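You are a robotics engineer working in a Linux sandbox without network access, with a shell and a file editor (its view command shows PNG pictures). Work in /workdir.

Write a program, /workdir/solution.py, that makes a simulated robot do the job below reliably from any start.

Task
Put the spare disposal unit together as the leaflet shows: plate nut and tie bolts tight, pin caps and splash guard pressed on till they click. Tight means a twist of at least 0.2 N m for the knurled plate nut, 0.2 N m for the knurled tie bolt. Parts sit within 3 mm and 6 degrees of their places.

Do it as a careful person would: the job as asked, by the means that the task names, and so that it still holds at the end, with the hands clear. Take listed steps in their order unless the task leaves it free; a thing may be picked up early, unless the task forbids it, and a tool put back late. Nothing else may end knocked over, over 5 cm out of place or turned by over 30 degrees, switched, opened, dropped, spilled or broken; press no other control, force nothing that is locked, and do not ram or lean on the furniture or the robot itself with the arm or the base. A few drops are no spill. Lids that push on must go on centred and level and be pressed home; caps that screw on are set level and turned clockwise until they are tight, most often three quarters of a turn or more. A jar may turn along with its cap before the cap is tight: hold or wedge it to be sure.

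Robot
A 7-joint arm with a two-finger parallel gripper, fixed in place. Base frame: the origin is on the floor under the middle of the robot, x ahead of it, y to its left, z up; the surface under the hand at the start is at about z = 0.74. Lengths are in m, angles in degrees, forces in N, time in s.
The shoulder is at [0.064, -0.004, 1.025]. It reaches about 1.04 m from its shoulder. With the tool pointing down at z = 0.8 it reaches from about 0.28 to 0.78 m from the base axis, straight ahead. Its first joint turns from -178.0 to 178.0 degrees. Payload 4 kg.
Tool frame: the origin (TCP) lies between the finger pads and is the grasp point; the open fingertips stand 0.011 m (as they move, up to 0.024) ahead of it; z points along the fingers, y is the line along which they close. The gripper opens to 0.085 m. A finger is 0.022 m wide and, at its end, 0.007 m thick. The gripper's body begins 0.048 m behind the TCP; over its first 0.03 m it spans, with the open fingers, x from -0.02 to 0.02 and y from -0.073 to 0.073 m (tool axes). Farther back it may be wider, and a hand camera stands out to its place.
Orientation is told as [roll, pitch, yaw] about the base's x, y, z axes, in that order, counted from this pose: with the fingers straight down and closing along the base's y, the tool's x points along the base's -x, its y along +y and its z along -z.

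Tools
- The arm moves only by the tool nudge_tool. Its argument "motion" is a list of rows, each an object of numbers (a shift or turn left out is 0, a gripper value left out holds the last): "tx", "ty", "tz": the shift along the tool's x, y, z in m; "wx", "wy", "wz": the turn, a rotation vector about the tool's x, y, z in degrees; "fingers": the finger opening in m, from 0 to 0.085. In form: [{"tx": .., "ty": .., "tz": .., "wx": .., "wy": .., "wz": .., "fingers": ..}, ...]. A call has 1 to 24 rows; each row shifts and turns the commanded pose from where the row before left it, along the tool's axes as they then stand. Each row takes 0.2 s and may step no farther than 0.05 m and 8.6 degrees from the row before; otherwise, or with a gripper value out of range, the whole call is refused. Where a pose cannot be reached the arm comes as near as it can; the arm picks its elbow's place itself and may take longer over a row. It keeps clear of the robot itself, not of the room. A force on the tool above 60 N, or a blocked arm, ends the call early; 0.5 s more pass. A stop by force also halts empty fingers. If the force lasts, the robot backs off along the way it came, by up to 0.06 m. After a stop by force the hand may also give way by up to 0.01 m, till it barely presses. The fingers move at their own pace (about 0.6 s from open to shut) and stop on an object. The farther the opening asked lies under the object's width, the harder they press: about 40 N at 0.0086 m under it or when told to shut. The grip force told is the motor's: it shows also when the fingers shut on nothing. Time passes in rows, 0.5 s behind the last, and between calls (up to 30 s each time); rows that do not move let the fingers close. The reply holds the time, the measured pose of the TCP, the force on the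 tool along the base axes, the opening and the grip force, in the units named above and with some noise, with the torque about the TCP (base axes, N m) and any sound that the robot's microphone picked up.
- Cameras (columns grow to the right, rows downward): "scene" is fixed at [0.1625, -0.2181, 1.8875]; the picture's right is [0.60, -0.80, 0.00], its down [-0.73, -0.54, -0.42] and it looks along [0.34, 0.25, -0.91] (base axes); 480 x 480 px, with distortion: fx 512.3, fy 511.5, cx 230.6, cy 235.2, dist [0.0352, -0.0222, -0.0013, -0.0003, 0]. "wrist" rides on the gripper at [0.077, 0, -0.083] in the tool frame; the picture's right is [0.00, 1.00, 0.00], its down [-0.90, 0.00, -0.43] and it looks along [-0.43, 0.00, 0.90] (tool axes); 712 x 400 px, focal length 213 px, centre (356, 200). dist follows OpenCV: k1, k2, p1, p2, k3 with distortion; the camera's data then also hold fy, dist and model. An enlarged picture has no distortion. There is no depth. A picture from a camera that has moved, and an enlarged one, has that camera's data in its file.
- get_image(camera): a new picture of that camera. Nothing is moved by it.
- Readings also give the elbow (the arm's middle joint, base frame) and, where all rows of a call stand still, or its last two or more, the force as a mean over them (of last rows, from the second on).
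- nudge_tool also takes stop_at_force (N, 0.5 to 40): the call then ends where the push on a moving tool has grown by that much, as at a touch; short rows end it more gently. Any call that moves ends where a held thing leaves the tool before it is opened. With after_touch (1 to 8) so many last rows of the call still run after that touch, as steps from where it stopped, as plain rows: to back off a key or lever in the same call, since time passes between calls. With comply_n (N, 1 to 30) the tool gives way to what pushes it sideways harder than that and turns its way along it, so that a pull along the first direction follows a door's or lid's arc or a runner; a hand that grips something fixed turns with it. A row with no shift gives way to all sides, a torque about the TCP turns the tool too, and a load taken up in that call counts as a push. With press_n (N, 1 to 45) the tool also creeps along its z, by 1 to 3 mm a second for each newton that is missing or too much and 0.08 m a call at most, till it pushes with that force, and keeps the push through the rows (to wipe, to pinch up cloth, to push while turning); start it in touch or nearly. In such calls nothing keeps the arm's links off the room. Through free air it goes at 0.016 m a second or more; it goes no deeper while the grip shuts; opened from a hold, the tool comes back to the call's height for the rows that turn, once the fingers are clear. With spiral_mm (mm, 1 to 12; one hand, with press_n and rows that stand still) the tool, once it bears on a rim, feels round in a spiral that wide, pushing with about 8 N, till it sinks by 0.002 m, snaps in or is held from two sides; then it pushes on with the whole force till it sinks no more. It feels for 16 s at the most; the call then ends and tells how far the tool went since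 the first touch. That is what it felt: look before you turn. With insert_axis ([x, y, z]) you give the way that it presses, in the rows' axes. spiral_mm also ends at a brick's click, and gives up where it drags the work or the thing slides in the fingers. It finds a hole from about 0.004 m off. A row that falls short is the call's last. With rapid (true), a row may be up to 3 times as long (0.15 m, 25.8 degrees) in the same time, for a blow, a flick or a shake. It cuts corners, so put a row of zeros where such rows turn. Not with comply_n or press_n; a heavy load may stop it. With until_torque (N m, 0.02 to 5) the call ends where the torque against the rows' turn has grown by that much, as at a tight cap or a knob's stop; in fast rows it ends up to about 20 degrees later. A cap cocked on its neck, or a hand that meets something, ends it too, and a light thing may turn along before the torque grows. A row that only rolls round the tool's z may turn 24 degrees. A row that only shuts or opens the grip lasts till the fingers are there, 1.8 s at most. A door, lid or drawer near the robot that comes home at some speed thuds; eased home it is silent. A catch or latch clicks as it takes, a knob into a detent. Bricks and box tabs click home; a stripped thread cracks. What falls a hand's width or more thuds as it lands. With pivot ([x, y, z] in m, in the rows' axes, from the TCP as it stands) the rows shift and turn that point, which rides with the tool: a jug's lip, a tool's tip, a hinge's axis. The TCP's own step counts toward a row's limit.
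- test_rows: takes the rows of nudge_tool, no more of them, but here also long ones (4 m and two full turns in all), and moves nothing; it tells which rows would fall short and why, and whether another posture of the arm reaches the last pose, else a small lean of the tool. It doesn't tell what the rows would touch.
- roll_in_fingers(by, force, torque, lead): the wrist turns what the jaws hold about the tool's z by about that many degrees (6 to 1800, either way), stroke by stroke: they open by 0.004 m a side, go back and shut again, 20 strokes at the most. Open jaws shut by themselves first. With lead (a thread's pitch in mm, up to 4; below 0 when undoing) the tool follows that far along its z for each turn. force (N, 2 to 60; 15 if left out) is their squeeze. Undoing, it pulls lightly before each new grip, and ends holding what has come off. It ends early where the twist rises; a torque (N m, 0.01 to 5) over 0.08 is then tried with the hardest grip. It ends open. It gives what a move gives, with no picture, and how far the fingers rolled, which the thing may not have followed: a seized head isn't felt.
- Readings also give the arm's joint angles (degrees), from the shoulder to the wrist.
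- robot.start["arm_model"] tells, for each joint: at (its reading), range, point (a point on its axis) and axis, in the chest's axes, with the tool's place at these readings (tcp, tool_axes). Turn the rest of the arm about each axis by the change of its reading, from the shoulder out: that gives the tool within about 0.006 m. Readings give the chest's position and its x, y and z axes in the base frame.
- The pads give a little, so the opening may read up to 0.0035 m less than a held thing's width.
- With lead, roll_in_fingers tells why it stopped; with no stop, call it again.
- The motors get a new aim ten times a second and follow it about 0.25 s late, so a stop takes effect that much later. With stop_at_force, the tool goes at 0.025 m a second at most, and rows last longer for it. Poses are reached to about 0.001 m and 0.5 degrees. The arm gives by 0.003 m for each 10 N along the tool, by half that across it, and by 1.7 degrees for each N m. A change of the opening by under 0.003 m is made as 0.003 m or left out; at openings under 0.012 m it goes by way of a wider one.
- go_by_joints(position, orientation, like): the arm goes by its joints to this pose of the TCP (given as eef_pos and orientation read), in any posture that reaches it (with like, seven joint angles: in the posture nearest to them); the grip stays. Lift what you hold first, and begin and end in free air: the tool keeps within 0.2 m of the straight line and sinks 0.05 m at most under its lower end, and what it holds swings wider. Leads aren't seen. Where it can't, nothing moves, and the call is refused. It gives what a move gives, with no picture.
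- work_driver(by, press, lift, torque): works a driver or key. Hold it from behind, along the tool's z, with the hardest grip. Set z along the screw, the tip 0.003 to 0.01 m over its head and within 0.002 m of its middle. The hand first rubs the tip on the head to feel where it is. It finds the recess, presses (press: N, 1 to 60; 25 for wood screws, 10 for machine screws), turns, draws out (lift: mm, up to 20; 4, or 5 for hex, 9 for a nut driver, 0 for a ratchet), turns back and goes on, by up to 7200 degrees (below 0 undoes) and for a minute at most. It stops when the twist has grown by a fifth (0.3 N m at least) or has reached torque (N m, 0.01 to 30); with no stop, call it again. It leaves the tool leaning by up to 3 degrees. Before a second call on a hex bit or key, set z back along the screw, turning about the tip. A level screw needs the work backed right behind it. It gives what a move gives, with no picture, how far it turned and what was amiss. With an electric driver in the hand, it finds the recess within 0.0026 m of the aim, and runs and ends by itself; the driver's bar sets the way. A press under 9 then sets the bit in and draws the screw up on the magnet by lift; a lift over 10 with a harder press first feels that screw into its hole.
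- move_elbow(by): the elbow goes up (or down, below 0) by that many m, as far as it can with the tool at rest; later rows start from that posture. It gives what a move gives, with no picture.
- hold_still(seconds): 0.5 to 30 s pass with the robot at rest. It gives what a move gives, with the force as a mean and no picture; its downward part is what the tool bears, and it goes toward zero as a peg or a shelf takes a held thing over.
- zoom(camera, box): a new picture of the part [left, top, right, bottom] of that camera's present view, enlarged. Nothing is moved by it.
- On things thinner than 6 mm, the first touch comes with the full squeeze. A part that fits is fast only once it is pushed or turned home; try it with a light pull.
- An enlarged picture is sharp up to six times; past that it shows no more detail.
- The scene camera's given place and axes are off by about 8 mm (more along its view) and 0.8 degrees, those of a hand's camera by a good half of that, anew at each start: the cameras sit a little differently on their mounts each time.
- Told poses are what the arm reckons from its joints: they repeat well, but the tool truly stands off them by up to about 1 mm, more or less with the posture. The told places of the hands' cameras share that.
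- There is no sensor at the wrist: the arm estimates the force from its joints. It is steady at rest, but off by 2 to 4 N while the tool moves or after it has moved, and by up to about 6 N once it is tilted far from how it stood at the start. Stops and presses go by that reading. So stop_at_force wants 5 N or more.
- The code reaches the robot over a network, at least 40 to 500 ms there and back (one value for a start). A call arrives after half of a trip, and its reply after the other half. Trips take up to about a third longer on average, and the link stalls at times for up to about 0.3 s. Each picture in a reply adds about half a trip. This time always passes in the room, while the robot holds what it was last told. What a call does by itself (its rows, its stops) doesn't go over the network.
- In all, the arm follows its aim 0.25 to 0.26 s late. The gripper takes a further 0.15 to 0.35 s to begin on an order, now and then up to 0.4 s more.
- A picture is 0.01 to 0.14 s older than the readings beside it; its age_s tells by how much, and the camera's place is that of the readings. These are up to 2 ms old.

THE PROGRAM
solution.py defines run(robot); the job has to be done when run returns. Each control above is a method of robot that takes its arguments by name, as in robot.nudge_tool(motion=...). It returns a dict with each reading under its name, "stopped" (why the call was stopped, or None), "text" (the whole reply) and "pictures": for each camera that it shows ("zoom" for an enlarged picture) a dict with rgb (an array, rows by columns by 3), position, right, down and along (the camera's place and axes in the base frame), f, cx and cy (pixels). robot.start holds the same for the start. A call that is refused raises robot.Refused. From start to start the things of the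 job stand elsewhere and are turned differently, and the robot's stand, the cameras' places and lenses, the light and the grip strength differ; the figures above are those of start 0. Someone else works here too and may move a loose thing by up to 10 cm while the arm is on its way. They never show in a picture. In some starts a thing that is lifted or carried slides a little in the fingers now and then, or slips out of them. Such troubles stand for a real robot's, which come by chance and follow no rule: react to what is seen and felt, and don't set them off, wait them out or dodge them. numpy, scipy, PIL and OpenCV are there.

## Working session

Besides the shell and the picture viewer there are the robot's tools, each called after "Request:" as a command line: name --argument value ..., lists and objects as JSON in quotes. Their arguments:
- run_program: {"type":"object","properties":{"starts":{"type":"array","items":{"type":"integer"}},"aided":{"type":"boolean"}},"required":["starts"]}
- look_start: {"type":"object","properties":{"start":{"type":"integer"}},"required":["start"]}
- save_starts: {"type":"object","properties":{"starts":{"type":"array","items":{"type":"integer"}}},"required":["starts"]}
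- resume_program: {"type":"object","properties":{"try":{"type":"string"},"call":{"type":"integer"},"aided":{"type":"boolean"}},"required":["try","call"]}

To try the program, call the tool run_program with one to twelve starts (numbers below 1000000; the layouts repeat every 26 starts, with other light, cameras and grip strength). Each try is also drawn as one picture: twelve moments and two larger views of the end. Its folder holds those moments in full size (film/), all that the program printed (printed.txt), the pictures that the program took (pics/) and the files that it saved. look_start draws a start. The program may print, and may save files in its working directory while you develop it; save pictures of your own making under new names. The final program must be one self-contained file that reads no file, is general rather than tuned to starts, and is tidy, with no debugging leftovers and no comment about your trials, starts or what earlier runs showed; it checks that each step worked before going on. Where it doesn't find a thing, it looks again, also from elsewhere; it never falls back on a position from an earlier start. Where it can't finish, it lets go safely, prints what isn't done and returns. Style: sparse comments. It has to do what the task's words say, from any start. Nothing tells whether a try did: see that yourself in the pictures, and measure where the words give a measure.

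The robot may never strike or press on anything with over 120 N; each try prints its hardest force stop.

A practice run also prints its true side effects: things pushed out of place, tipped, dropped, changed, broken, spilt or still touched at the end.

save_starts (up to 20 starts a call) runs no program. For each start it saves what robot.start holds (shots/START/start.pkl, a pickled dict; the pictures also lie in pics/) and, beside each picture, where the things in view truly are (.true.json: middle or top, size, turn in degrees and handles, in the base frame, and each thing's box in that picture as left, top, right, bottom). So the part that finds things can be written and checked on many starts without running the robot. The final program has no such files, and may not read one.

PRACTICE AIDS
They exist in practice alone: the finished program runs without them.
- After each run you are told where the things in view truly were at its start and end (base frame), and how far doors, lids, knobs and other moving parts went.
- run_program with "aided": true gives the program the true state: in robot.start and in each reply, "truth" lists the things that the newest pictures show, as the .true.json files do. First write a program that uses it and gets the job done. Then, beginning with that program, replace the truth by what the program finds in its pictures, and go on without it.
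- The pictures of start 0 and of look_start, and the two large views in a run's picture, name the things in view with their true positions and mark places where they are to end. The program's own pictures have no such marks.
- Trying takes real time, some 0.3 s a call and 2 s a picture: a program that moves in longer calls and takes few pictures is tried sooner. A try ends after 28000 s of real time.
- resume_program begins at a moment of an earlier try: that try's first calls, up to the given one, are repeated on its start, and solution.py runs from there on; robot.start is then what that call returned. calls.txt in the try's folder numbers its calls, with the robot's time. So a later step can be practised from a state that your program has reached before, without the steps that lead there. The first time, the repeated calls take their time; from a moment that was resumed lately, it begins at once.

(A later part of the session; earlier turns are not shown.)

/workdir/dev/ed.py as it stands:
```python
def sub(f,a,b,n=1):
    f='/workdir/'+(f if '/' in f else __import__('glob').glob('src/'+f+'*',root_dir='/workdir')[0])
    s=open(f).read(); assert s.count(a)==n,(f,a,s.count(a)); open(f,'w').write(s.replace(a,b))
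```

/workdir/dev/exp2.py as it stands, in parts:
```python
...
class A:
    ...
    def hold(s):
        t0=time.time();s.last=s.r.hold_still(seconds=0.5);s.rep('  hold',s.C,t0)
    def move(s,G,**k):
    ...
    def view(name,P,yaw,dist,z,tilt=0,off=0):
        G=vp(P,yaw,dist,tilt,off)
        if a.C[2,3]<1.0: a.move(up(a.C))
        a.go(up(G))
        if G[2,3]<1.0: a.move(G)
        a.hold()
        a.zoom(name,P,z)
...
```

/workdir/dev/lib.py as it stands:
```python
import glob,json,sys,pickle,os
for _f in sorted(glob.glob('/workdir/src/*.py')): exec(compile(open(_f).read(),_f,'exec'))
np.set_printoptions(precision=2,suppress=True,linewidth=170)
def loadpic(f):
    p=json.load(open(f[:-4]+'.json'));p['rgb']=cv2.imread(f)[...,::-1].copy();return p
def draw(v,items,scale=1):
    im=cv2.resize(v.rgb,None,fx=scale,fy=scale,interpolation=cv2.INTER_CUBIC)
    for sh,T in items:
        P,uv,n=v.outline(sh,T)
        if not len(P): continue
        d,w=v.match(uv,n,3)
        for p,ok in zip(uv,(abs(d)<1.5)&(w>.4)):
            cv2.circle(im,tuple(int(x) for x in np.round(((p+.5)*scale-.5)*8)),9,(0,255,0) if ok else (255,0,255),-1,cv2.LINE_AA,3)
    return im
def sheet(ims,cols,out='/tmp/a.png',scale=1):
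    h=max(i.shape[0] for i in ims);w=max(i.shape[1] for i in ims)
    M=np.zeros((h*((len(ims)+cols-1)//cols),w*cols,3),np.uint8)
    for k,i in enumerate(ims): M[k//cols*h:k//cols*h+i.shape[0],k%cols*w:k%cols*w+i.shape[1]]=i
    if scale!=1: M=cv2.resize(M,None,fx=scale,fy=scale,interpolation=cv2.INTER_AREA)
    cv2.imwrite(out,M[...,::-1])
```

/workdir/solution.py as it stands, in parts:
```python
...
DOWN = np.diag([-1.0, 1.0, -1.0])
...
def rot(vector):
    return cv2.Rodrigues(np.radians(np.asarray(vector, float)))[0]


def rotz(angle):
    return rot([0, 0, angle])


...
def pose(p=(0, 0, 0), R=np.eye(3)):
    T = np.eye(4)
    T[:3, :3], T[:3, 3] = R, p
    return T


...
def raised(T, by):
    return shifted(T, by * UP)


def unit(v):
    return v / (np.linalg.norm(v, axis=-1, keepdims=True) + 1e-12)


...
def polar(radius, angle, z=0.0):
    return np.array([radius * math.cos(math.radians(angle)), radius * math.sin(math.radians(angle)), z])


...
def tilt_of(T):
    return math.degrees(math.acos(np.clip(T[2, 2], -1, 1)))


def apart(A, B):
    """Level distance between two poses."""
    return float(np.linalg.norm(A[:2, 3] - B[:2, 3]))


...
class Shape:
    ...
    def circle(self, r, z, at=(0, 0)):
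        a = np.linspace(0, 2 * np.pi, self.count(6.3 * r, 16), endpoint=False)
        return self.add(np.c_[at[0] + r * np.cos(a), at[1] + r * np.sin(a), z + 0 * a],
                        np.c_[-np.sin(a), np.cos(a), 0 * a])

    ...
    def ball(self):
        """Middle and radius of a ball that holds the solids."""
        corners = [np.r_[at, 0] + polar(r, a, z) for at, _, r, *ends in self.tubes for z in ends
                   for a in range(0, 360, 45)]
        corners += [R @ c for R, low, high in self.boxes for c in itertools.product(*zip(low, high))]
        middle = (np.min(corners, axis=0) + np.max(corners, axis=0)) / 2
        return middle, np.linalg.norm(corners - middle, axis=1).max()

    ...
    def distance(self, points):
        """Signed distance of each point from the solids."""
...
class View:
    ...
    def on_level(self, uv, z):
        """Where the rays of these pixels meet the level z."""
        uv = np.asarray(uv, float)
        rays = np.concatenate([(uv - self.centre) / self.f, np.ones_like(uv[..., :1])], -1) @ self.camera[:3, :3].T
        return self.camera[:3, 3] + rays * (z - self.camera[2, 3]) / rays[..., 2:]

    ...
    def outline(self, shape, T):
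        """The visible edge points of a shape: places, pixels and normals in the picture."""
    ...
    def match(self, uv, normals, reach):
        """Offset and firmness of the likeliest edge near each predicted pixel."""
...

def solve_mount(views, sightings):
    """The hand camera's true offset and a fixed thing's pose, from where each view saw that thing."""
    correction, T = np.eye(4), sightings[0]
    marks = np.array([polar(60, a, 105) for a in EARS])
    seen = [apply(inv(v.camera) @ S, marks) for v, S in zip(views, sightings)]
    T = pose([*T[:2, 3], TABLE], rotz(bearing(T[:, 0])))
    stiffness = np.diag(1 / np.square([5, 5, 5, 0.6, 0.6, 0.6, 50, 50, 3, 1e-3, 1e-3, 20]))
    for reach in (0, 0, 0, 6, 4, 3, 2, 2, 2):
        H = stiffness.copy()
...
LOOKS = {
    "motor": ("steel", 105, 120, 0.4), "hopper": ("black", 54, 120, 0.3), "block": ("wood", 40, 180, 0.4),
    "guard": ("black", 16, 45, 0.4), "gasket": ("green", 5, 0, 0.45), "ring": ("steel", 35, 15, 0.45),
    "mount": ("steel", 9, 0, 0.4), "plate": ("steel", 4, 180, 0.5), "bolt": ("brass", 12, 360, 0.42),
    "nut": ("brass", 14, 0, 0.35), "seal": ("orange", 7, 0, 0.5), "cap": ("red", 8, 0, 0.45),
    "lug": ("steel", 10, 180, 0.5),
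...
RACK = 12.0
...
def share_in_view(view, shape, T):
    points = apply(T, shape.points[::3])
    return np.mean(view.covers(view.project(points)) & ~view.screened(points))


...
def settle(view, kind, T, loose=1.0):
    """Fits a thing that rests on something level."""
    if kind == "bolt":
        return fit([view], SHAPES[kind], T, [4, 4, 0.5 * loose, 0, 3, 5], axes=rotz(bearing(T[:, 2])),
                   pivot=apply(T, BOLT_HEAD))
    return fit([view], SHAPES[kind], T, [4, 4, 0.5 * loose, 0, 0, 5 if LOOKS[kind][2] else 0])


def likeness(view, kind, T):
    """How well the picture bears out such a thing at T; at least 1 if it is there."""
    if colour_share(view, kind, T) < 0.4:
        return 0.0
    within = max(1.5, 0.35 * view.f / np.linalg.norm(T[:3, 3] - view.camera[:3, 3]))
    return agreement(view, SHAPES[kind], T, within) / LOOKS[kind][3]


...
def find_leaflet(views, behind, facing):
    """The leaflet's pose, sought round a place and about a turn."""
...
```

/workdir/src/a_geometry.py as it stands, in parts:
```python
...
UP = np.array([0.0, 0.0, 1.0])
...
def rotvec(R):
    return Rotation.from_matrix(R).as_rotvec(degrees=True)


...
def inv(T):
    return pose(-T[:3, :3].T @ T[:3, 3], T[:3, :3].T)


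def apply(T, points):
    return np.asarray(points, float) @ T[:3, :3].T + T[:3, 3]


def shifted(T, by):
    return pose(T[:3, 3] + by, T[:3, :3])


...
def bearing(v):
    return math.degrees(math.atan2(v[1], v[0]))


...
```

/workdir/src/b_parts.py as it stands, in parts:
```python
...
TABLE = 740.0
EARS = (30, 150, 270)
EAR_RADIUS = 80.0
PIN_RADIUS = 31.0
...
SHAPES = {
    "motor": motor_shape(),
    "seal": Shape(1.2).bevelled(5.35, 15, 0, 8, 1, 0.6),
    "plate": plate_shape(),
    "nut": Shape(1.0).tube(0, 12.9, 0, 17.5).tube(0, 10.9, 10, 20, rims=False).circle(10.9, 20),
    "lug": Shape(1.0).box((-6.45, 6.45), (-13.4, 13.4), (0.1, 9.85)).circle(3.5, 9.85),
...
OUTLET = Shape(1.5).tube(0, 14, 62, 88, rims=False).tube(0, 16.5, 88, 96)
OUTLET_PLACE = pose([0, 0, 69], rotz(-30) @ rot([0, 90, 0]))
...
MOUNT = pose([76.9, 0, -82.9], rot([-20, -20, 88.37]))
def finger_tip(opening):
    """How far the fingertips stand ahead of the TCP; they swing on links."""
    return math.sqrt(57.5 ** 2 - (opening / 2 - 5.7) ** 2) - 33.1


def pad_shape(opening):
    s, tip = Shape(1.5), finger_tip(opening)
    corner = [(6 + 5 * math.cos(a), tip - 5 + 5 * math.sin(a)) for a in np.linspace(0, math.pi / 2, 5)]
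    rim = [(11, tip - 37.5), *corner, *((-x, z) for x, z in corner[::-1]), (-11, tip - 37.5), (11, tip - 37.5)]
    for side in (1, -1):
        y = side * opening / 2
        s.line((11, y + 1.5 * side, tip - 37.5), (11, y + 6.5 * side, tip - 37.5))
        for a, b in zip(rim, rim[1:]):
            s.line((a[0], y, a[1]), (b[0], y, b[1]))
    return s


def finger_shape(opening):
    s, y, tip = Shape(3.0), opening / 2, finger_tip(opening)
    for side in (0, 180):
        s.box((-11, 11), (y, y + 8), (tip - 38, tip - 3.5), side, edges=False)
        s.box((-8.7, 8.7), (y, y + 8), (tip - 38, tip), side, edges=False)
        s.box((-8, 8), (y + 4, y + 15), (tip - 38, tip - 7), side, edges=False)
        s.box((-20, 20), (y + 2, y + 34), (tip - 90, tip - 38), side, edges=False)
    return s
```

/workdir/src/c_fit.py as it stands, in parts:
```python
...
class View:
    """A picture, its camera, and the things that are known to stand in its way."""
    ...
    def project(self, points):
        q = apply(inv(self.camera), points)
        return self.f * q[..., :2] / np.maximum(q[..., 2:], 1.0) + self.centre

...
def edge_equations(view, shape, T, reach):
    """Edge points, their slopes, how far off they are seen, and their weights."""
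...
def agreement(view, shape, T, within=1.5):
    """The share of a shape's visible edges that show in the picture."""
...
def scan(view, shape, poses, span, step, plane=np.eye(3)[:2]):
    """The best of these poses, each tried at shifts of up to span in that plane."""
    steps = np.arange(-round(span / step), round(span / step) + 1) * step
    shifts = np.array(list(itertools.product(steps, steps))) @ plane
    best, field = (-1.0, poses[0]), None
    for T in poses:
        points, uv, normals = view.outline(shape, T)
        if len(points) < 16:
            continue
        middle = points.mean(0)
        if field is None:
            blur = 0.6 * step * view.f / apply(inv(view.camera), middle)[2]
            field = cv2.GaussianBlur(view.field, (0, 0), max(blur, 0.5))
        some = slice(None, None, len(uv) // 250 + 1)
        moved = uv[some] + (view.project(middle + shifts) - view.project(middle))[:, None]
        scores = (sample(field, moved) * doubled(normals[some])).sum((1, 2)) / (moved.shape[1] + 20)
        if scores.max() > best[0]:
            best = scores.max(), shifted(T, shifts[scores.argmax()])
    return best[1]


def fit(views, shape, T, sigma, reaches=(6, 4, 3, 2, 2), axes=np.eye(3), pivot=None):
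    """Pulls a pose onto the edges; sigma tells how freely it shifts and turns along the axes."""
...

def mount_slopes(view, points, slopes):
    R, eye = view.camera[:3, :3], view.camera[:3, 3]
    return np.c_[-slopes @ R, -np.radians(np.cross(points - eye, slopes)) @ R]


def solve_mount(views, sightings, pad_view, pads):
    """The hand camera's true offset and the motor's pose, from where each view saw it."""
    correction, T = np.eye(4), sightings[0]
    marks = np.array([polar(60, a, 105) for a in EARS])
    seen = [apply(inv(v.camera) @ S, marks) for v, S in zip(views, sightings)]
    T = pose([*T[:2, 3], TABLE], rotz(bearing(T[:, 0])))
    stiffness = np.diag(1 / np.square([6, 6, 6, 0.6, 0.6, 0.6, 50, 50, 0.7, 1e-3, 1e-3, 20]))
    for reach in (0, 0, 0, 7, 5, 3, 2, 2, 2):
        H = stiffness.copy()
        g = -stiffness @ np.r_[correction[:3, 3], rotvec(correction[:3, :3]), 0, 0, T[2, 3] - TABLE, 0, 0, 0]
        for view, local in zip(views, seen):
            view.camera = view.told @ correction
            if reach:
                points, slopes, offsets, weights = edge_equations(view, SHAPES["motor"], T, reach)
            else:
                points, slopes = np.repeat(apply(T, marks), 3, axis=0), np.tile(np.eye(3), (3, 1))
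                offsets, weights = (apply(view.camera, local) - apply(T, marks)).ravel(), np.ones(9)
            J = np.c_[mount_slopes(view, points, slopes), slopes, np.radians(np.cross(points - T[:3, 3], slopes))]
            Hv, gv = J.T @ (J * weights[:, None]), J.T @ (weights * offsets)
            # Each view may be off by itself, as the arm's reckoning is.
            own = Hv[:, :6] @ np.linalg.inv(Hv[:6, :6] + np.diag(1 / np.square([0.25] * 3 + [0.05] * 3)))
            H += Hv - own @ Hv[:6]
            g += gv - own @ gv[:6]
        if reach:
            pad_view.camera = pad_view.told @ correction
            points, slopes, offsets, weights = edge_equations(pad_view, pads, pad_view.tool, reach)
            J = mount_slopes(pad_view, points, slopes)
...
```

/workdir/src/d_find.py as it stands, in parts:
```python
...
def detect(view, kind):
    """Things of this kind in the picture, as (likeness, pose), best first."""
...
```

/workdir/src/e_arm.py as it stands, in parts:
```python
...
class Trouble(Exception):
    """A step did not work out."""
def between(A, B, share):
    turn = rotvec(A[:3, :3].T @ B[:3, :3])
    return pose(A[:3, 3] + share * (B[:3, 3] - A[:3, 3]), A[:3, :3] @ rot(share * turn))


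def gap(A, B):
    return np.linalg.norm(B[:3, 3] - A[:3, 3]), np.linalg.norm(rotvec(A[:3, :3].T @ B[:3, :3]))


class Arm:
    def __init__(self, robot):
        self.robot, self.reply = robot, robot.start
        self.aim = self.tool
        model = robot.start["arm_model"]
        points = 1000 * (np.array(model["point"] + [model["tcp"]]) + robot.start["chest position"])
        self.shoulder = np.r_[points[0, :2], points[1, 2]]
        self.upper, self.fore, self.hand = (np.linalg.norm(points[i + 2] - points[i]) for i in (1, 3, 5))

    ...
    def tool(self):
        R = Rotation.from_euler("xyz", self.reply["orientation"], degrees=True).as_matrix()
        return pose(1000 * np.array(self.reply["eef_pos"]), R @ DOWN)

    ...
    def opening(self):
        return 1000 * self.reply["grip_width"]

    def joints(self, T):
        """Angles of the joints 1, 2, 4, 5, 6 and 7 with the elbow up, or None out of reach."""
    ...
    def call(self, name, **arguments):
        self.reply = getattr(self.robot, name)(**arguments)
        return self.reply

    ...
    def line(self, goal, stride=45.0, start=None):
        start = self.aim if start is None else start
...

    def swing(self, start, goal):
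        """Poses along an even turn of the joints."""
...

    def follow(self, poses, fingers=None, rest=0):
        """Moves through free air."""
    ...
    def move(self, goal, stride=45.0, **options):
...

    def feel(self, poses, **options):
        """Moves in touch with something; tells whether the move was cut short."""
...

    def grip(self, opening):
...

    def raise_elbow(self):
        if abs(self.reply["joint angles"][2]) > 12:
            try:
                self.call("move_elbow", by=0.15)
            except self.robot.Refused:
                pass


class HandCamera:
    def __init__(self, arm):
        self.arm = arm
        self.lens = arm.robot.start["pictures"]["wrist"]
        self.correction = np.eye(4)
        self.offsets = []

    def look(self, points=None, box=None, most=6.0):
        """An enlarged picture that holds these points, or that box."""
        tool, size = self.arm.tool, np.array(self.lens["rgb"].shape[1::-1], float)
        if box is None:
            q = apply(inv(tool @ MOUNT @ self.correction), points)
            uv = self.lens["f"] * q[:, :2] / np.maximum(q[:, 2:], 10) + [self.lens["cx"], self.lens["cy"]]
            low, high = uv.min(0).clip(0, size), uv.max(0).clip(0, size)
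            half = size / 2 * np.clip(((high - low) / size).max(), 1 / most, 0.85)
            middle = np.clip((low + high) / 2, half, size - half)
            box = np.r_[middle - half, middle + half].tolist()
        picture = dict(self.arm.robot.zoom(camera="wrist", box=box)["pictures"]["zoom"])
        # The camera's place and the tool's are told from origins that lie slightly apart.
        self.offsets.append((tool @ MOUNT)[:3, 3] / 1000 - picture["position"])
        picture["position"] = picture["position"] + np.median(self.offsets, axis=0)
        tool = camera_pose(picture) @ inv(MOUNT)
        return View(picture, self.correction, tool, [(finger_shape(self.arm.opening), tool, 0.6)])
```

```bash
cd /workdir/dev; python - <<'E'
from ed import sub
s=open('../src/b_parts.py').read()
s=s[:s.index('def pad_shape')]+s[s.index('def finger_shape'):]
open('../src/b_parts.py','w').write(s)
sub('c_','''        if reach:
            pad_view.camera = pad_view.told @ correction
            points, slopes, offsets, weights = edge_equations(pad_view, pads, pad_view.tool, reach)
            J = mount_slopes(pad_view, points, slopes)
            H[:6, :6] += 0.3 * J.T @ (J * weights[:, None])
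            g[:6] += 0.3 * J.T @ (weights * offsets)
''','')
sub('c_','''def mount_slopes(view, points, slopes):
    R, eye = view.camera[:3, :3], view.camera[:3, 3]
    return np.c_[-slopes @ R, -np.radians(np.cross(points - eye, slopes)) @ R]


def solve_mount(views, sightings, pad_view, pads):''','def solve_mount(views, sightings):')
sub('c_','''            J = np.c_[mount_slopes(view, points, slopes), slopes, np.radians(np.cross(points - T[:3, 3], slopes))]
''','''            R, eye = view.camera[:3, :3], view.camera[:3, 3]
            J = np.c_[-slopes @ R, -np.radians(np.cross(points - eye, slopes)) @ R,
                      slopes, np.radians(np.cross(points - T[:3, 3], slopes))]
''')
sub('c_','50, 50, 0.7, 1e-3','50, 50, 0.4, 1e-3')
sub('c_','''        middle = points.mean(0)
        if field is None:
            blur = 0.6 * step * view.f / apply(inv(view.camera), middle)[2]
            field = cv2.GaussianBlur(view.field, (0, 0), max(blur, 0.5))
        some = slice(None, None, len(uv) // 250 + 1)
        moved = uv[some] + (view.project(middle + shifts) - view.project(middle))[:, None]
''','''        some = slice(None, None, len(uv) // 250 + 1)
        q = apply(inv(view.camera), points[some]) + (shifts @ view.camera[:3, :3])[:, None]
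        if field is None:
            field = cv2.GaussianBlur(view.field, (0, 0), max(0.6 * step * view.f / q[..., 2].mean(), 0.5))
        moved = view.f * q[..., :2] / q[..., 2:] + view.centre
''')
E
cat > t1.py <<'E'
from lib import *
import time
ims=[];res={}
for s in (0,2,4,7,9,19):
    log,mid,truth=pickle.load(open(f'/workdir/runs/008_start{s}/log.pkl','rb'))
    def mk(p): return View(p,tool=p['tool'],screens=[(finger_shape(p['opening']),p['tool'],0.6)])
    S=[mk(p) for t,p in log if t=='survey'];C=[mk(p) for t,p in log if t=='cal']
    F=[(f[0],f[1],v) for v in S[2:5] for f in detect(v,'motor')[:1] if f[0]>1.2]
    M=max(F,key=lambda f:f[0])[1];M[2,3]=TABLE;t0=time.time()
    views=C+[f[2] for f in F]
    for span in (21,3):
        sights=[]
        for v in views:
            T=scan(v,SHAPES['motor'],[shifted(M,z*v.camera[:3,2]) for z in range(-span,span+1,3)],span,1.2,v.camera[:3,:2].T)
            T=fit([v],SHAPES['motor'],T,[5,5,5,.7,.7,1.5],(8,6,5,4,3,2,2),pivot=apply(T,105*UP));sights.append(T)
        ag=np.array([round(agreement(v,SHAPES['motor'],T),2) for v,T in zip(views,sights)])
        good=np.flatnonzero(ag>0.75*ag.max())
        X,M=solve_mount([views[i] for i in good],[sights[i] for i in good])
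        for v in views: v.camera=v.told@X
        print(s,X[:3,3],rotvec(X[:3,:3]),M[:3,3],round(bearing(M[:,0]),2),ag,[round(agreement(v,SHAPES['motor'],M),2) for v in views],round(time.time()-t0))
    res[s]=X,M
pickle.dump(res,open('cal8.pkl','wb'))
E
python t1.py
```

```text
0 [-0.64  2.41  0.18] [ 0.29  0.18 -0.27] [524.4  150.14 739.97] 30.08 [0.86 0.88 0.87 0.86 0.83 0.89] [0.86, 0.87, 0.87, 0.86, 0.84, 0.88] 2
0 [-0.64  2.41  0.18] [ 0.29  0.18 -0.27] [524.4  150.13 739.97] 30.08 [0.86 0.87 0.87 0.86 0.83 0.89] [0.86, 0.87, 0.87, 0.86, 0.84, 0.89] 2
2 [-0.59  2.32 -7.5 ] [-0.07  0.14 -0.06] [675.37 150.99 739.92] 30.55 [0.87 0.85 0.84 0.82 0.8 ] [0.86, 0.68, 0.83, 0.82, 0.8] 1
2 [-0.59  2.32 -7.5 ] [-0.07  0.14 -0.06] [675.37 150.99 739.92] 30.55 [0.86 0.86 0.84 0.83 0.8 ] [0.86, 0.68, 0.83, 0.82, 0.8] 2
4 [ 3.73 -0.27 -3.66] [-0.15 -0.08  0.44] [624.94 150.13 740.02] 30.03 [0.89 0.89 0.89 0.87 0.85 0.92] [0.89, 0.83, 0.89, 0.87, 0.86, 0.91] 1
4 [ 3.73 -0.27 -3.66] [-0.15 -0.07  0.44] [624.94 150.13 740.02] 30.02 [0.89 0.89 0.9  0.87 0.85 0.92] [0.89, 0.83, 0.89, 0.87, 0.86, 0.91] 2
7 [ 4.37 -0.32 -4.18] [-0.36  0.04  0.31] [575.17   0.06 739.99] 29.94 [0.83 0.85 0.84 0.84 0.85 0.86] [0.83, 0.83, 0.84, 0.85, 0.88, 0.87] 1
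7 [ 4.37 -0.33 -4.18] [-0.37  0.04  0.31] [575.17   0.06 739.99] 29.95 [0.83 0.85 0.84 0.84 0.87 0.86] [0.83, 0.83, 0.84, 0.85, 0.87, 0.87] 2
9 [ 2.67 -1.52 10.98] [-0.15  0.05 -0.29] [625.53  50.73 740.01] 30.08 [0.86 0.9  0.9  0.86 0.89] [0.87, 0.89, 0.9, 0.85, 0.88] 1
9 [ 2.67 -1.52 10.98] [-0.15  0.05 -0.29] [625.53  50.73 740.01] 30.08 [0.86 0.9  0.9  0.86 0.89] [0.87, 0.89, 0.9, 0.85, 0.88] 2
19 [ 0.27 -7.61  8.03] [-0.07  0.05 -0.17] [425.24 350.2  740.03] 29.81 [0.83 0.85 0.8  0.87 0.83] [0.83, 0.84, 0.8, 0.85, 0.79] 1
19 [ 0.27 -7.61  8.04] [-0.07  0.05 -0.17] [425.24 350.2  740.03] 29.81 [0.83 0.85 0.8  0.87 0.83] [0.83, 0.84, 0.8, 0.85, 0.79] 2
```

```bash
cd /workdir/dev; python - <<'E'
from ed import sub
s=open('../src/b_parts.py').read().rstrip('\n')
s+='''


def hand_balls(opening):
    """Balls (x, y, z, radius) that make up the hand, in the tool's frame."""
    y, tip = opening / 2, finger_tip(opening)
    finger = [(x, y + out, tip - up, 0) for x in (-11, -5.5, 0, 5.5, 11) for out in (0, 7.5)
              for up in (0, 6, 14, 24, 36)]
    finger += [(x, y + 7.5, tip - up, 5) for x in (-3, 3) for up in (13, 20, 28, 36)]
    for x in (-8, 8):
        finger += [(x, y + 8, tip - 45, 10), (x, y + 25, tip - 51, 11), (x, y / 2 + 43, tip / 2 - 63, 14),
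                   (x, 60, -75, 15), (x, y / 2 + 10, tip / 2 - 62, 14)]
    body = [(0, 0, -100, 42), (0, 0, -135, 45), (82, 0, -95, 32), (50, 0, -120, 20)]
    body += [(0, 0, -back, 55) for back in (180, 225, 270, 310)]
    return np.vstack([finger, np.array(finger) * [1, -1, 1, 1], body])


'''
open('../src/b_parts.py','w').write(s)
s=open('../src/e_arm.py').read()
s=s[:s.index('\n    def raise_elbow')]+s[s.index('\n\nclass HandCamera'):]
open('../src/e_arm.py','w').write(s)
E
cat > ../src/f_bench.py <<'E'
# ---------------------------------------------------------------- what stands where

COUNTS = {"bolt": 3, "cap": 2, "lug": 2}
WIDE = [170, 38, 542, 247]
CUBE = np.array(list(itertools.product((-1, 1), repeat=3)))


class Thing:
    def __init__(self, kind, T):
        self.kind, self.shape, self.T = kind, SHAPES[kind], T
        self.on_unit = kind == "motor"

    @property
    def middle(self):
        return apply(self.T, self.shape.ball[0])

    @property
    def points(self):
        return apply(self.T, self.shape.points[::3])

    def clearance(self, balls):
        near = np.linalg.norm(balls[:, :3] - self.middle, axis=1) < balls[:, 3] + self.shape.ball[1] + 40
        if not near.any():
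            return 40.0
        return (self.shape.distance(apply(inv(self.T), balls[near, :3])) - balls[near, 3]).min()

    def overlaps(self, other):
        core = self.middle + 0.85 * (self.points - self.middle)
        return max(np.mean(other.shape.distance(apply(inv(other.T), p)) < 1) for p in (core, self.points)) > 0.25


class Bench:
    """The things on the table, how to see them and how to move among them."""

    def __init__(self, robot):
        self.arm = Arm(robot)
        self.camera = HandCamera(self.arm)
        self.scene = View(robot.start["pictures"]["scene"])
        self.things, self.area = [], None
        self.held, self.grasp = None, None

    def all(self, kind):
        return [t for t in self.things if t.kind == kind]

    def the(self, kind):
        return self.all(kind)[0]

    def missing(self):
        return [kind for kind in LOOKS if len(self.all(kind)) < COUNTS.get(kind, 1)]

    # ---- moving

    def clearance(self, tools, opening, but=None):
        """The least gap that the hand, and what it holds, leaves at any of these poses."""
        balls = hand_balls(opening)
        if self.held:
            load = apply(self.grasp, self.held.shape.points[::4])
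            balls = np.vstack([balls, np.c_[load, np.zeros(len(load))]])
        balls = np.vstack([np.c_[apply(T, balls[:, :3]), balls[:, 3]] for T in tools])
        gaps = [t.clearance(balls) for t in self.things if t not in (self.held, but)]
        gaps.append((balls[:, 2] - balls[:, 3] - TABLE)[balls[:, 3] > 5].min())
        if self.area is not None:
            wrists = (apply(T, -self.arm.hand * UP)[:2].tolist() for T in tools)
            gaps += [140 + cv2.pointPolygonTest(self.area, wrist, True) for wrist in wrists]
        return min(gaps)

    def within_reach(self, T):
        """That pose, drawn in or pushed out till the arm reaches it."""
        wrist = apply(T, -self.arm.hand * UP) - self.arm.shoulder
        way = polar(-5 if np.linalg.norm(wrist) > 600 else 5, bearing(wrist))
        return next((shifted(T, i * way) for i in range(70) if self.arm.room(shifted(T, i * way)) > -3), T)

    def travel(self, goal, fingers=None):
        """Goes to a pose in free air, over whatever is in the way."""
        arm = self.arm
        opening = max(arm.opening, fingers or 0)
        wanted = min(25, self.clearance([arm.aim, goal], opening) - 3)
        for level in np.arange(min(arm.aim[2, 3], goal[2, 3]), TABLE + 480, 25):
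            a, b = (self.within_reach(raised(T, max(0, level - T[2, 3]))) for T in (arm.aim, goal))
            if arm.joints(a) is None or arm.joints(b) is None:
                continue
            path = arm.swing(a, b)
            if gap(arm.aim, a)[0] > 1:
                path = arm.line(a) + [a] + path
            if gap(b, goal)[0] > 1:
                path = path + [b] + arm.line(goal, start=b)
            fine = [between(p, q, s) for p, q in zip([arm.aim] + path, path) for s in (0.33, 0.67, 1)]
            if self.clearance(fine, opening) >= wanted:
                return arm.follow(path, fingers, rest=1)
        raise Trouble("there is no free way for the arm")

    # ---- looking

    def screen(self, view, but=None):
        view.screens[1:] = [(t.shape, t.T, 0.4) for t in self.things if t is not but and t.kind != "rack"]
        return view

    def look_at(self, thing, margin=6.0):
        if self.held:
            self.held.T = self.arm.tool @ self.grasp
        view = self.camera.look((thing.points[::2, None] + margin * CUBE).reshape(-1, 3))
        if self.held:
            self.held.T = view.tool @ self.grasp
        return self.screen(view, thing)

    def look_down(self, place, height):
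        """A wide view from above that place."""
        side = math.copysign(90, self.arm.reply["joint angles"][6])
        R = rotz(bearing(place[:2] - self.arm.shoulder[:2]) - side) @ DOWN @ rot([0, 10, 0])
        self.travel(self.within_reach(pose([*place[:2], TABLE + height] - R @ MOUNT[:3, 3], R)), 85)
        return self.camera.look(box=WIDE)

    def take_stock(self, views, kinds=LOOKS):
        """Adds the missing things that these views show."""
        for kind in (k for k in self.missing() if k in kinds):
            found = [f for view in views for f in detect(self.screen(view), kind) if f[0] >= 1]
            for _, T in sorted(found, key=lambda f: -f[0]):
                thing = Thing(kind, T)
                if kind in self.missing() and not any(thing.overlaps(t) for t in self.things if t.kind != "rack"):
                    self.things.append(thing)
                    if kind == "gasket" and T[2, 3] > TABLE + RACK / 2:
                        self.things = [t for t in self.things if t.kind != "rack"]
                        self.things.append(Thing("rack", pose([*T[:2, 3], TABLE])))

    def sweep(self, outward=0.0):
        """Wide views along an arc over the table."""
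        middle = self.scene.on_level(self.scene.centre, TABLE) - self.arm.shoulder
        radius = np.clip(np.linalg.norm(middle[:2]), 420, 600) + outward
        way = math.copysign(1, bearing(middle) - bearing(self.arm.aim[:3, 3] - self.arm.shoulder))
        return [self.look_down(self.arm.shoulder + polar(radius, bearing(middle) + way * turn), 430)
                for turn in range(-60, 61, 20)]

    def calibrate(self, views):
        """Finds how the hand camera really sits, from views of the motor from all sides."""
        motor = self.the("motor")
        views = [v for v in views if share_in_view(self.screen(v, motor), motor.shape, motor.T) > 0.8]
        facing = bearing(motor.T[:3, 3] - self.arm.shoulder)
        side = math.copysign(1, self.arm.reply["joint angles"][6])
        for turn, lean, height in ((140, 0, 175), (50, 10, 190), (-50, 0, 175), (-140, -10, 200)):
            R = rotz(facing - side * turn) @ DOWN @ rot([0, lean, 0])
            self.travel(self.within_reach(pose(motor.T[:3, 3] + polar(-15, facing, height), R)))
            views.append(self.look_at(motor, 10))
        for span in (24, 3):
            sightings = []
            for view in views:
                poses = [shifted(motor.T, z * view.camera[:3, 2]) for z in range(-span, span + 1, 3)]
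                T = scan(view, motor.shape, poses, span, 1.2, view.camera[:3, :2].T)
                sightings.append(fit([view], motor.shape, T, [5, 5, 5, 0.7, 0.7, 1.5], (8, 6, 5, 4, 3, 2, 2),
                                     pivot=apply(T, 105 * UP)))
            scores = np.array([agreement(v, motor.shape, T) for v, T in zip(views, sightings)])
            good = np.flatnonzero(scores > 0.75 * scores.max())
            self.camera.correction, motor.T = solve_mount([views[i] for i in good], [sightings[i] for i in good])
            for view in views:
                view.camera = view.told @ self.camera.correction
        motor.T = max((motor.T @ pose(R=rotz(turn)) for turn in (0, 120, 240)),
                      key=lambda T: sum(agreement(v, OUTLET, T @ OUTLET_PLACE, 2.5) for v in views))

    def survey(self):
        views = []
        for outward in (0, -110, 80):
            views += self.sweep(outward)
            self.take_stock(views, ["motor"])
            if self.all("motor"):
                break
        else:
            raise Trouble("the motor was not found")
        self.calibrate(views)
        for view in views:
            view.camera = view.told @ self.camera.correction
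        motor = self.the("motor")
        self.take_stock(views, ["gasket"])
        before = (self.all("gasket") or [motor])[0].middle
        self.things.append(Thing("leaflet", find_leaflet(views + [self.scene], before, bearing(motor.middle) - 90)))
        self.take_stock(views)
        feet = np.vstack([t.points[t.points[:, 2] < TABLE + 30] for t in self.things] + [self.arm.shoulder])
        self.area = cv2.convexHull(feet[:, :2].astype(np.float32))


E
cat > ../src/g_job.py <<'E'
# ---------------------------------------------------------------- handling the parts

# Where the fingers close (distance from the axis, width, height of their tips), the part's height and
# period of turn, what it goes on, at which height, and from how far above that it starts to engage.
Part = namedtuple("Part", "name radius width tips height period base seat entry")
PARTS = {
    "seal": Part("shaft seal", 0, 30, 1.5, 8, 0, "motor", 86.2, 36),
    "plate": Part("turning plate", 0, 28, 5.5, 22, 180, "motor", 94.2, 28),
    "nut": Part("plate nut", 0, 26, 8, 20, 0, "motor", 109.2, 13),
    "lug": Part("swivel lug", 0, 26.8, 2, 10, 180, "plate", 4, 18),
    "cap": Part("pin cap", 0, 14, 3, 11, 0, "plate", 14.3, 8),
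    "ring": Part("slotted ring", 48.9, 5.3, 22, 35, 15, "motor", 86.2, 19),
    "gasket": Part("gasket", 56.4, 11.2, 1.8, 5.5, 0, "motor", 105, 16.2),
    "hopper": Part("hopper", 39.8, 6.4, 64, 86, 120, "motor", 110.5, 13.5),
    "bolt": Part("tie bolt", 0, 25, 75, 88, 0, "hopper", -14, 68),
    "mount": Part("mounting ring", 48.9, 13.4, 4, 9, 0, "hopper", 54, 32),
    "guard": Part("splash guard", 33.2, 30.6, 6, 16, 45, "hopper", 75, 11),
}
Plan = namedtuple("Plan", "grasp seat")
LEANS = (0, -8, 8, -15, 15, -22, 22, -30, 30, -38, 38)


def grips(thing, leans):
    """Tool poses that take hold of a resting part, leaning by these angles from its axis."""
    part, T = PARTS[thing.kind], thing.T
    tip, lying = finger_tip(part.width), tilt_of(T) > 45
    sides = (90, 270) if thing.kind == "lug" else range(0, 360, 15)
    for side, flip, lean in itertools.product(sides, (0, 180) if part.radius else (0,), leans):
        R = T[:3, :3] @ rotz(side - 90 + flip) @ DOWN @ rot([0, lean, 0])
        if abs(R[2, 1]) > 0.12 or R[2, 2] > -0.5:
            continue
        middle = apply(T, polar(part.radius, side, (part.tips + part.height) / 2))
        floor = middle[2] - part.width / 2 + 2 if lying else apply(T, polar(part.radius, side, part.tips))[2]
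        along = np.clip(-12 * R[2, 0], -3, 3)
        depth = (middle[2] - floor - (11 - abs(along)) * abs(R[2, 0])) / -R[2, 2]
        yield pose(middle - R @ [along, 0, tip - depth], R)


def turned(seat, period):
    return [seat @ pose(R=rotz(turn)) for turn in range(0, 360, period or 15)]


def aligned(seat, T, period):
    """The seat, turned as near to a part's pose as that part's symmetry allows."""
    turn = rotvec(seat[:3, :3].T @ T[:3, :3])[2]
    return seat @ pose(R=rotz(period * round(turn / period) if period else turn))


class Job(Bench):
    def over_unit(self, seat):
        """How far above its seat a part clears the whole unit."""
        return max(t.points[:, 2].max() for t in self.things if t.on_unit) + 12 - seat[2, 3]

    def strain(self, T, rise):
        room = min(self.arm.room(T), self.arm.room(raised(T, rise)))
        return math.inf if room < 0 else 0.1 * max(0, 10 - room) + ((180 - tilt_of(T)) / 20) ** 1.5

    def crowding(self, T, opening, rise):
        room = self.clearance([raised(T, h) for h in (0, 3, rise / 3, 2 * rise / 3, rise)], opening)
        return math.inf if room < 0.7 else 0.4 * max(0, 3.5 - room)

    def plan(self, thing, seats, leans, stop=0.0):
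        """The easiest grasp that also lets the hand bring the part down to stop above one of the seats."""
        part, arm, options, known = PARTS[thing.kind], self.arm, [], {}

        def once(measure, T, *more):
            key = (measure.__name__, *np.round(T[:3].ravel(), 2))
            if key not in known:
                known[key] = measure(T, *more)
            return known[key]

        rise = self.over_unit(seats[0]) - stop
        for pick in grips(thing, leans):
            grasp, strain = inv(pick) @ thing.T, self.strain(pick, 45)
            for seat in seats if strain < math.inf else ():
                place = raised(seat, stop) @ inv(grasp)
                cost = strain + once(self.strain, place, rise)
                if cost < math.inf:
                    roll = [arm.reply["joint angles"][6], once(arm.joints, pick)[5], once(arm.joints, place)[5]]
                    options.append((cost + np.abs(np.diff(roll)).sum() / 400, pick, place, Plan(grasp, seat)))
        least, best = math.inf, None
        for cost, pick, place, plan in sorted(options, key=lambda o: o[0]):
            if cost >= least:
                break
            cost += once(self.crowding, pick, part.width + 10, 45)
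            if cost < least:
                cost += once(self.crowding, place, part.width + 8, rise)
            if cost < least:
                least, best = cost, plan
        return best

    def pick(self, thing, plan):
        part, arm = PARTS[thing.kind], self.arm
        self.travel(raised(thing.T @ inv(plan.grasp), 45), part.width + 10)
        view = self.look_at(thing, 10)
        T = settle(view, thing.kind, scan(view, thing.shape, [thing.T], 6, 0.6))
        if likeness(view, thing.kind, T) < 1:
            raise Trouble("it is not where it was")
        thing.T = T
        goal = T @ inv(plan.grasp)
        above = raised(goal, 28)
        if arm.feel(arm.line(above) + arm.line(goal, 5, above), stop_at_force=10):
            raise Trouble("the fingers met something")
        arm.grip(part.width - 9)
        if not max(1, part.width - 6) < arm.opening < part.width + 2:
            raise Trouble("the fingers did not close on it")
        self.held, self.grasp = thing, inv(arm.tool) @ T
        arm.move(raised(arm.aim, 45), 20)

    def check_grasp(self):
        """Sees how the held part sits in the fingers."""
        thing = self.held
        view = self.look_at(thing)
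        axes, pivot = view.tool[:3, :3], apply(view.tool, 18 * UP)
        T = fit([view], thing.shape, thing.T, [1, 0.5, 1, 1, 2, 1], (8, 6, 4, 3, 2, 2), axes, pivot)
        self.grasp, thing.T = inv(view.tool) @ T, T

    def seat_of(self, base, local):
        """Where a seat is, as seen from the hand's present place."""
        return fit([self.look_at(base)], base.shape, base.T, [0.4, 0.4, 0.4, 0, 0, 0], (4, 3, 2, 2)) @ local

    def release(self, rise):
        thing, arm = self.held, self.arm
        thing.T, self.held = arm.tool @ self.grasp, None
        arm.grip(PARTS[thing.kind].width + 8)
        arm.move(raised(arm.aim, rise), 15)

    def install(self, kind, place=(0, 0)):
        part, arm = PARTS[kind], self.arm
        base, local = self.the(part.base), pose([*place[:2], part.seat])
        stop = {"gasket": 15, "mount": 28.6, "nut": 5, "bolt": 6}.get(kind, 0)
        leans = [*range(-110, 11, 10), *range(70, 111, 10)] if kind == "bolt" else LEANS
        thing = min((t for t in self.all(kind) if not t.on_unit), key=lambda t: apart(t.T, base.T))
        plan = self.plan(thing, turned(base.T @ local, part.period), leans, stop)
        if plan is None:
            raise Trouble("no grasp")
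        self.pick(thing, plan)
        rise = self.over_unit(plan.seat)
        self.travel(raised(plan.seat, rise) @ inv(self.grasp))
        arm.move(raised(plan.seat, part.entry + 8) @ inv(self.grasp), 20, rest=1)
        self.check_grasp()
        seat = aligned(self.seat_of(base, local), thing.T, part.period)
        goal = seat @ inv(self.grasp)
        arm.move(raised(goal, part.entry + 3), rest=1)
        arm.feel(arm.line(raised(goal, stop if kind in ("gasket", "mount") else 0), 2), stop_at_force=7)
        if kind in ("cap", "guard"):
            arm.feel([arm.aim] * 8, press_n=30)
        self.release(30)
        thing.on_unit = True
        view = self.look_at(thing)
        thing.T = fit([view], thing.shape, seat if stop > 10 else thing.T, [1, 1, 2, 1, 1, 2 if part.period else 0])
        if kind in ("nut", "bolt"):
            self.tighten(thing, seat)

    def tighten(self, thing, seat):
        part, arm = PARTS[thing.kind], self.arm
        thing.T = pose([*seat[:2, 3], thing.T[2, 3]])
        goal = min(grips(thing, [0]), key=lambda T: self.strain(T, 25) + abs(arm.joints(T)[5]) / 100)
        self.travel(raised(goal, 25), part.width + 10)
        arm.feel(arm.line(goal, 5), stop_at_force=10)
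        for _ in range(2):
            arm.call("roll_in_fingers", by=1800, torque=0.35, lead=1.5)
            if arm.reply["stopped"]:
                break
        arm.aim = arm.tool
        arm.move(raised(arm.aim, 30), 15)
        thing.T = fit([self.look_at(thing)], thing.shape, seat, [1, 1, 2, 0, 0, 0])


STEPS = [("seal", (0, 0)), ("plate", (0, 0)), ("nut", (0, 0)),
         *((kind, polar(PIN_RADIUS, side)) for kind in ("lug", "cap") for side in (0, 180)),
         ("ring", (0, 0)), ("gasket", (0, 0)), ("hopper", (0, 0)),
         *(("bolt", polar(EAR_RADIUS, ear)) for ear in EARS), ("mount", (0, 0)), ("guard", (0, 0))]


def run(robot):
    job = Job(robot)
    job.survey()
    for step in STEPS:
        job.install(*step)
E
cat > x_log.py <<'E'


# ================= development logging (not part of the final program)
import pickle,time,sys,traceback,os
np.set_printoptions(precision=2,suppress=True,linewidth=200)
_out=open('out.txt','w');_n=[0];_truth=[[]];_t0=time.time()
def P(*a): print(*a,file=_out,flush=True)
def fmt(T): return f"{np.round(T[:3,3],2)} tilt {tilt_of(T):.1f} yaw {bearing(T[:,0]):.1f}"
class Spy:
    def __init__(s,r): s.r=r;s.start=r.start;s.Refused=r.Refused
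    def __getattr__(s,name):
        def f(**a):
            try: r=getattr(s.r,name)(**a)
            except s.r.Refused as e: P('   REFUSED',name,e);raise
            _n[0]+=1
            if r.get('truth'): _truth[0]=r['truth']
            if name not in('zoom','get_image'):
                m=a.pop('motion',None)
                o=(f"{len(m)} rows"+(f" f={m[0]['fingers']*1000:.1f}" if 'fingers' in m[0] else '') if m else name)
                extra=[l for l in r['text'].split('\n') if l.split(':')[0] not in('clock','eef_pos','orientation','force','torque','grip_width','gripper_force','joint angles','elbow','chest position','chest axes','mean force','truth') and l.strip()]
                P(f"   #{_n[0]} t={r['clock']:.0f} {o} {a or ''} -> {np.round(1000*np.array(r['eef_pos']),1)} F{r['force']} w={r['grip_width']*1000:.1f}/{r['gripper_force']:.0f} j3={r['joint angles'][2]:.0f} j7={r['joint angles'][6]:.0f}",'| '.join(extra)[:400],'STOP='+str(r['stopped']) if r['stopped'] else '')
            return r
        return f
def _draw(v,sh,T):
    im=v.rgb.copy();Pn,uv,n=v.outline(sh,T)
    if len(Pn):
        d,w=v.match(uv,n,3)
        for p,ok in zip(uv,(abs(d)<1.5)&(w>.4)):
            cv2.circle(im,tuple(int(x) for x in np.round(p*8)),8,(0,255,0) if ok else (255,0,255),-1,cv2.LINE_AA,3)
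    return im
_fit=fit;_fits=[]
def fit(views,shape,T,*a,**k):
    R=_fit(views,shape,T,*a,**k)
    st=[f.name for f in traceback.extract_stack()]
    if 'take_stock' not in st and 'calibrate' not in st and 'detect' not in st:
        kind=next((k for k,s in SHAPES.items() if s is shape),'?');v=views[-1]
        who=[s for s in st if s not in('fit','settle','wrapped','<listcomp>','<genexpr>','<lambda>')][-1]
        ag=agreement(v,shape,R,max(1.5,0.35*v.f/np.linalg.norm(R[:3,3]-v.camera[:3,3])))
        A=v.tool[:3,:3]
        P(f" fit#{_n[0]} {who} {kind} {fmt(R)} d={R[:3,3]-T[:3,3]} tool d={(R[:3,3]-T[:3,3])@A} r={rotvec(R[:3,:3]@T[:3,:3].T)@A} ag={ag:.2f} n={len(v.outline(shape,R)[0])}")
        im=_draw(v,shape,R);cv2.putText(im,f"{_n[0]} {who} {kind} {ag:.2f}",(5,20),0,.7,(255,255,0),2)
        cv2.imwrite(f"f{_n[0]:03d}_{kind}.jpg",im[...,::-1])
        _fits.append(dict(n=_n[0],who=who,kind=kind,T0=T,T=R,camera=v.camera,tool=v.tool,f=v.f,centre=v.centre,screens=[(next((k for k,s in SHAPES.items() if s is x[0]),'fingers'),x[1]) for x in v.screens],opening=_job[0].arm.opening))
    return R
_job=[None]
def _wrap(cls,name,after=None):
    if not hasattr(cls,name): return
    f=getattr(cls,name)
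    def wrapped(self,*a,**k):
        _job[0]=self;t=time.time()
        if not after: P(f"== {name}",*[getattr(x,'kind',x) for x in a if isinstance(x,(str,Thing,int,float))],f'(call {_n[0]}, real {time.time()-_t0:.0f})')
        try: r=f(self,*a,**k)
        except Trouble as e: P(' TROUBLE in',name,e);raise
        if after: after(self,r,time.time()-t,*a)
        return r
    setattr(cls,name,wrapped)
def _plan(self,r,t,thing,*a):
    if r is None: return P(f' plan {thing.kind} None {t:.1f}s')
    a,b=thing.T@inv(r.grasp),r.seat@inv(r.grasp)
    P(f' plan {thing.kind} {fmt(thing.T)} pick lean {180-tilt_of(a):.0f} q={self.arm.joints(a).round()} place lean {180-tilt_of(b):.0f} q={np.round(self.arm.joints(b) if self.arm.joints(b) is not None else 0)} {t:.1f}s')
def _stock(self,r,t,*a):
    new=[x for x in self.things if not hasattr(x,'told')]
    for x in new: x.told=1
    P(f' stock {t:.1f}s',*[f"{x.kind}{np.round(x.middle).astype(int)}" for x in new],'missing',self.missing())
_wrap(Job,'plan',_plan);_wrap(Bench,'take_stock',_stock)
_wrap(Bench,'calibrate',lambda s,r,t,*a:P(' calib',s.camera.correction[:3,3],rotvec(s.camera.correction[:3,:3]),fmt(s.the('motor').T)))
for _m in('install','tighten','search','relocate','press_home','recover'): _wrap(Job,_m)
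_inst=Job.install;_step=[0]
def _state(job): return dict(things=[dict(t.__dict__,shape=None) for t in job.things],X=job.camera.correction,off=job.camera.offsets,aim=job.arm.aim,step=_step[0],n=_n[0],rest={k:v for k,v in job.__dict__.items() if k not in('arm','camera','scene','things','held')})
def _install(self,*a,**k):
    pickle.dump(_state(self),open(f'state{_n[0]}.pkl','wb'))
    if _step[0]>=LAST: raise SystemExit
    r=_inst(self,*a,**k);_step[0]+=1
    P(' truth',[(np.round(1000*np.array(t['centre'])).tolist(),t.get('turn_deg',t.get('yaw'))) for t in _truth[0] if PARTS[a[0]].name in t['name']])
    return r
Job.install=_install
RESUME=None;LAST=99
_run=run
def run(robot):
    spy=Spy(robot)
    if RESUME:
        d=os.path.dirname(RESUME);S=pickle.load(open(RESUME,'rb'));now=robot.start
        spy.start=dict(pickle.load(open(d+'/start.pkl','rb')));_n[0]=S['n'];_step[0]=S['step']
        def survey(job):
            job.arm.call('hold_still',seconds=0.5);job.arm.aim=S['aim'];job.__dict__.update(S['rest']);job.camera.correction=S['X'];job.camera.offsets=S['off']
            for t in S['things']:
                x=Thing(t['kind'],t['T']);x.__dict__.update(t,shape=x.shape);job.things.append(x)
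        Job.survey=survey;del STEPS[:S['step']]
    pickle.dump(dict(spy.start),open('start.pkl','wb'))
    try: _run(spy)
    except SystemExit: pass
    except Exception: P(traceback.format_exc());print(traceback.format_exc()[-300:])
    pickle.dump(_fits,open('fits.pkl','wb'))
    P('END real',time.time()-_t0,'cpu',time.process_time())
E
cat > build.sh <<'E'
#!/bin/sh
# build.sh            -> final program;  build.sh dev ['RESUME=..;LAST=..'] -> with logging
cd /workdir; cat src/*.py > solution.py
if [ "$1" = dev ]; then cat dev/x_log.py >> solution.py; echo "$2" >> solution.py; fi
python -c "compile(open('/workdir/solution.py').read(),'s','exec')"
E
./build.sh dev 'LAST=5'
```

```text
(no output)
```

Request:
run_program --starts '[0]' --aided true

```text
start 0: the program ran to its end; ended at 268 s after 75 calls; force stops 0; side effects: none; picture: runs/009_start0/film.png
truly, at the start (base frame, m): shaft seal middle [0.337, 0.489, 0.744], turned 115.0 degrees; turning plate middle [0.603, 0.298, 0.751], turned -171.0 degrees; swivel lug middle [0.382, 0.075, 0.745], turned -40.0 degrees; swivel lug middle [0.354, 0.37, 0.745], turned -10.0 degrees; slotted ring middle [0.451, 0.419, 0.757], turned 179.0 degrees; green gasket middle [0.605, 0.46, 0.755], turned -100.0 degrees; black hopper middle [0.637, -0.054, 0.783], turned -172.0 degrees; mounting ring middle [0.435, -0.316, 0.744], turned -5.0 degrees; knurled plate nut middle [0.691, 0.164, 0.75], turned 135.0 degrees; splash guard middle [0.613, -0.303, 0.748], turned 148.0 degrees; red pin cap middle [0.486, 0.315, 0.745], turned -180.0 degrees; red pin cap middle [0.43, 0.537, 0.745], turned 90.0 degrees; knurled tie bolt middle [0.506, -0.093, 0.748], turned 137.0 degrees; knurled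 tie bolt middle [0.525, -0.03, 0.748], turned -25.0 degrees; knurled tie bolt middle [0.432, -0.198, 0.748], turned -140.0 degrees; disposal unit motor middle [0.511, 0.145, 0.802], turned -90.0 degrees
truly, at the end (base frame, m): turning plate middle [0.524, 0.151, 0.844], turned 97.0 degrees; swivel lug middle [0.382, 0.075, 0.745], turned -40.0 degrees; swivel lug middle [0.354, 0.37, 0.745], turned -10.0 degrees; slotted ring middle [0.451, 0.419, 0.757], turned 179.0 degrees; green gasket middle [0.605, 0.46, 0.755], turned -100.0 degrees; black hopper middle [0.637, -0.054, 0.783], turned -172.0 degrees; mounting ring middle [0.435, -0.316, 0.744], turned -5.0 degrees; knurled plate nut middle [0.525, 0.15, 0.861], turned -68.0 degrees; splash guard middle [0.613, -0.303, 0.748], turned 148.0 degrees; red pin cap middle [0.486, 0.315, 0.745], turned -180.0 degrees; knurled tie bolt middle [0.506, -0.093, 0.748], turned 137.0 degrees; knurled tie bolt middle [0.525, -0.03, 0.748], turned -25.0 degrees; knurled tie bolt middle [0.432, -0.198, 0.748], turned -140.0 degrees; disposal unit motor middle [0.511, 0.145, 0.802], turned -90.0 degrees; bolt block middle [0.38, -0.05, 0.76], turned -90.0 degrees; ring rest middle [0.605, 0.46, 0.746], turned -100.0 degrees
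tattr(s.r,name)(**a)
           ~~~~~~~~~~~~~~~~~^^^^^
           ~~~~~~~~~~~~^^
Refused: the rows must be a list of 1 to 24 entries
```

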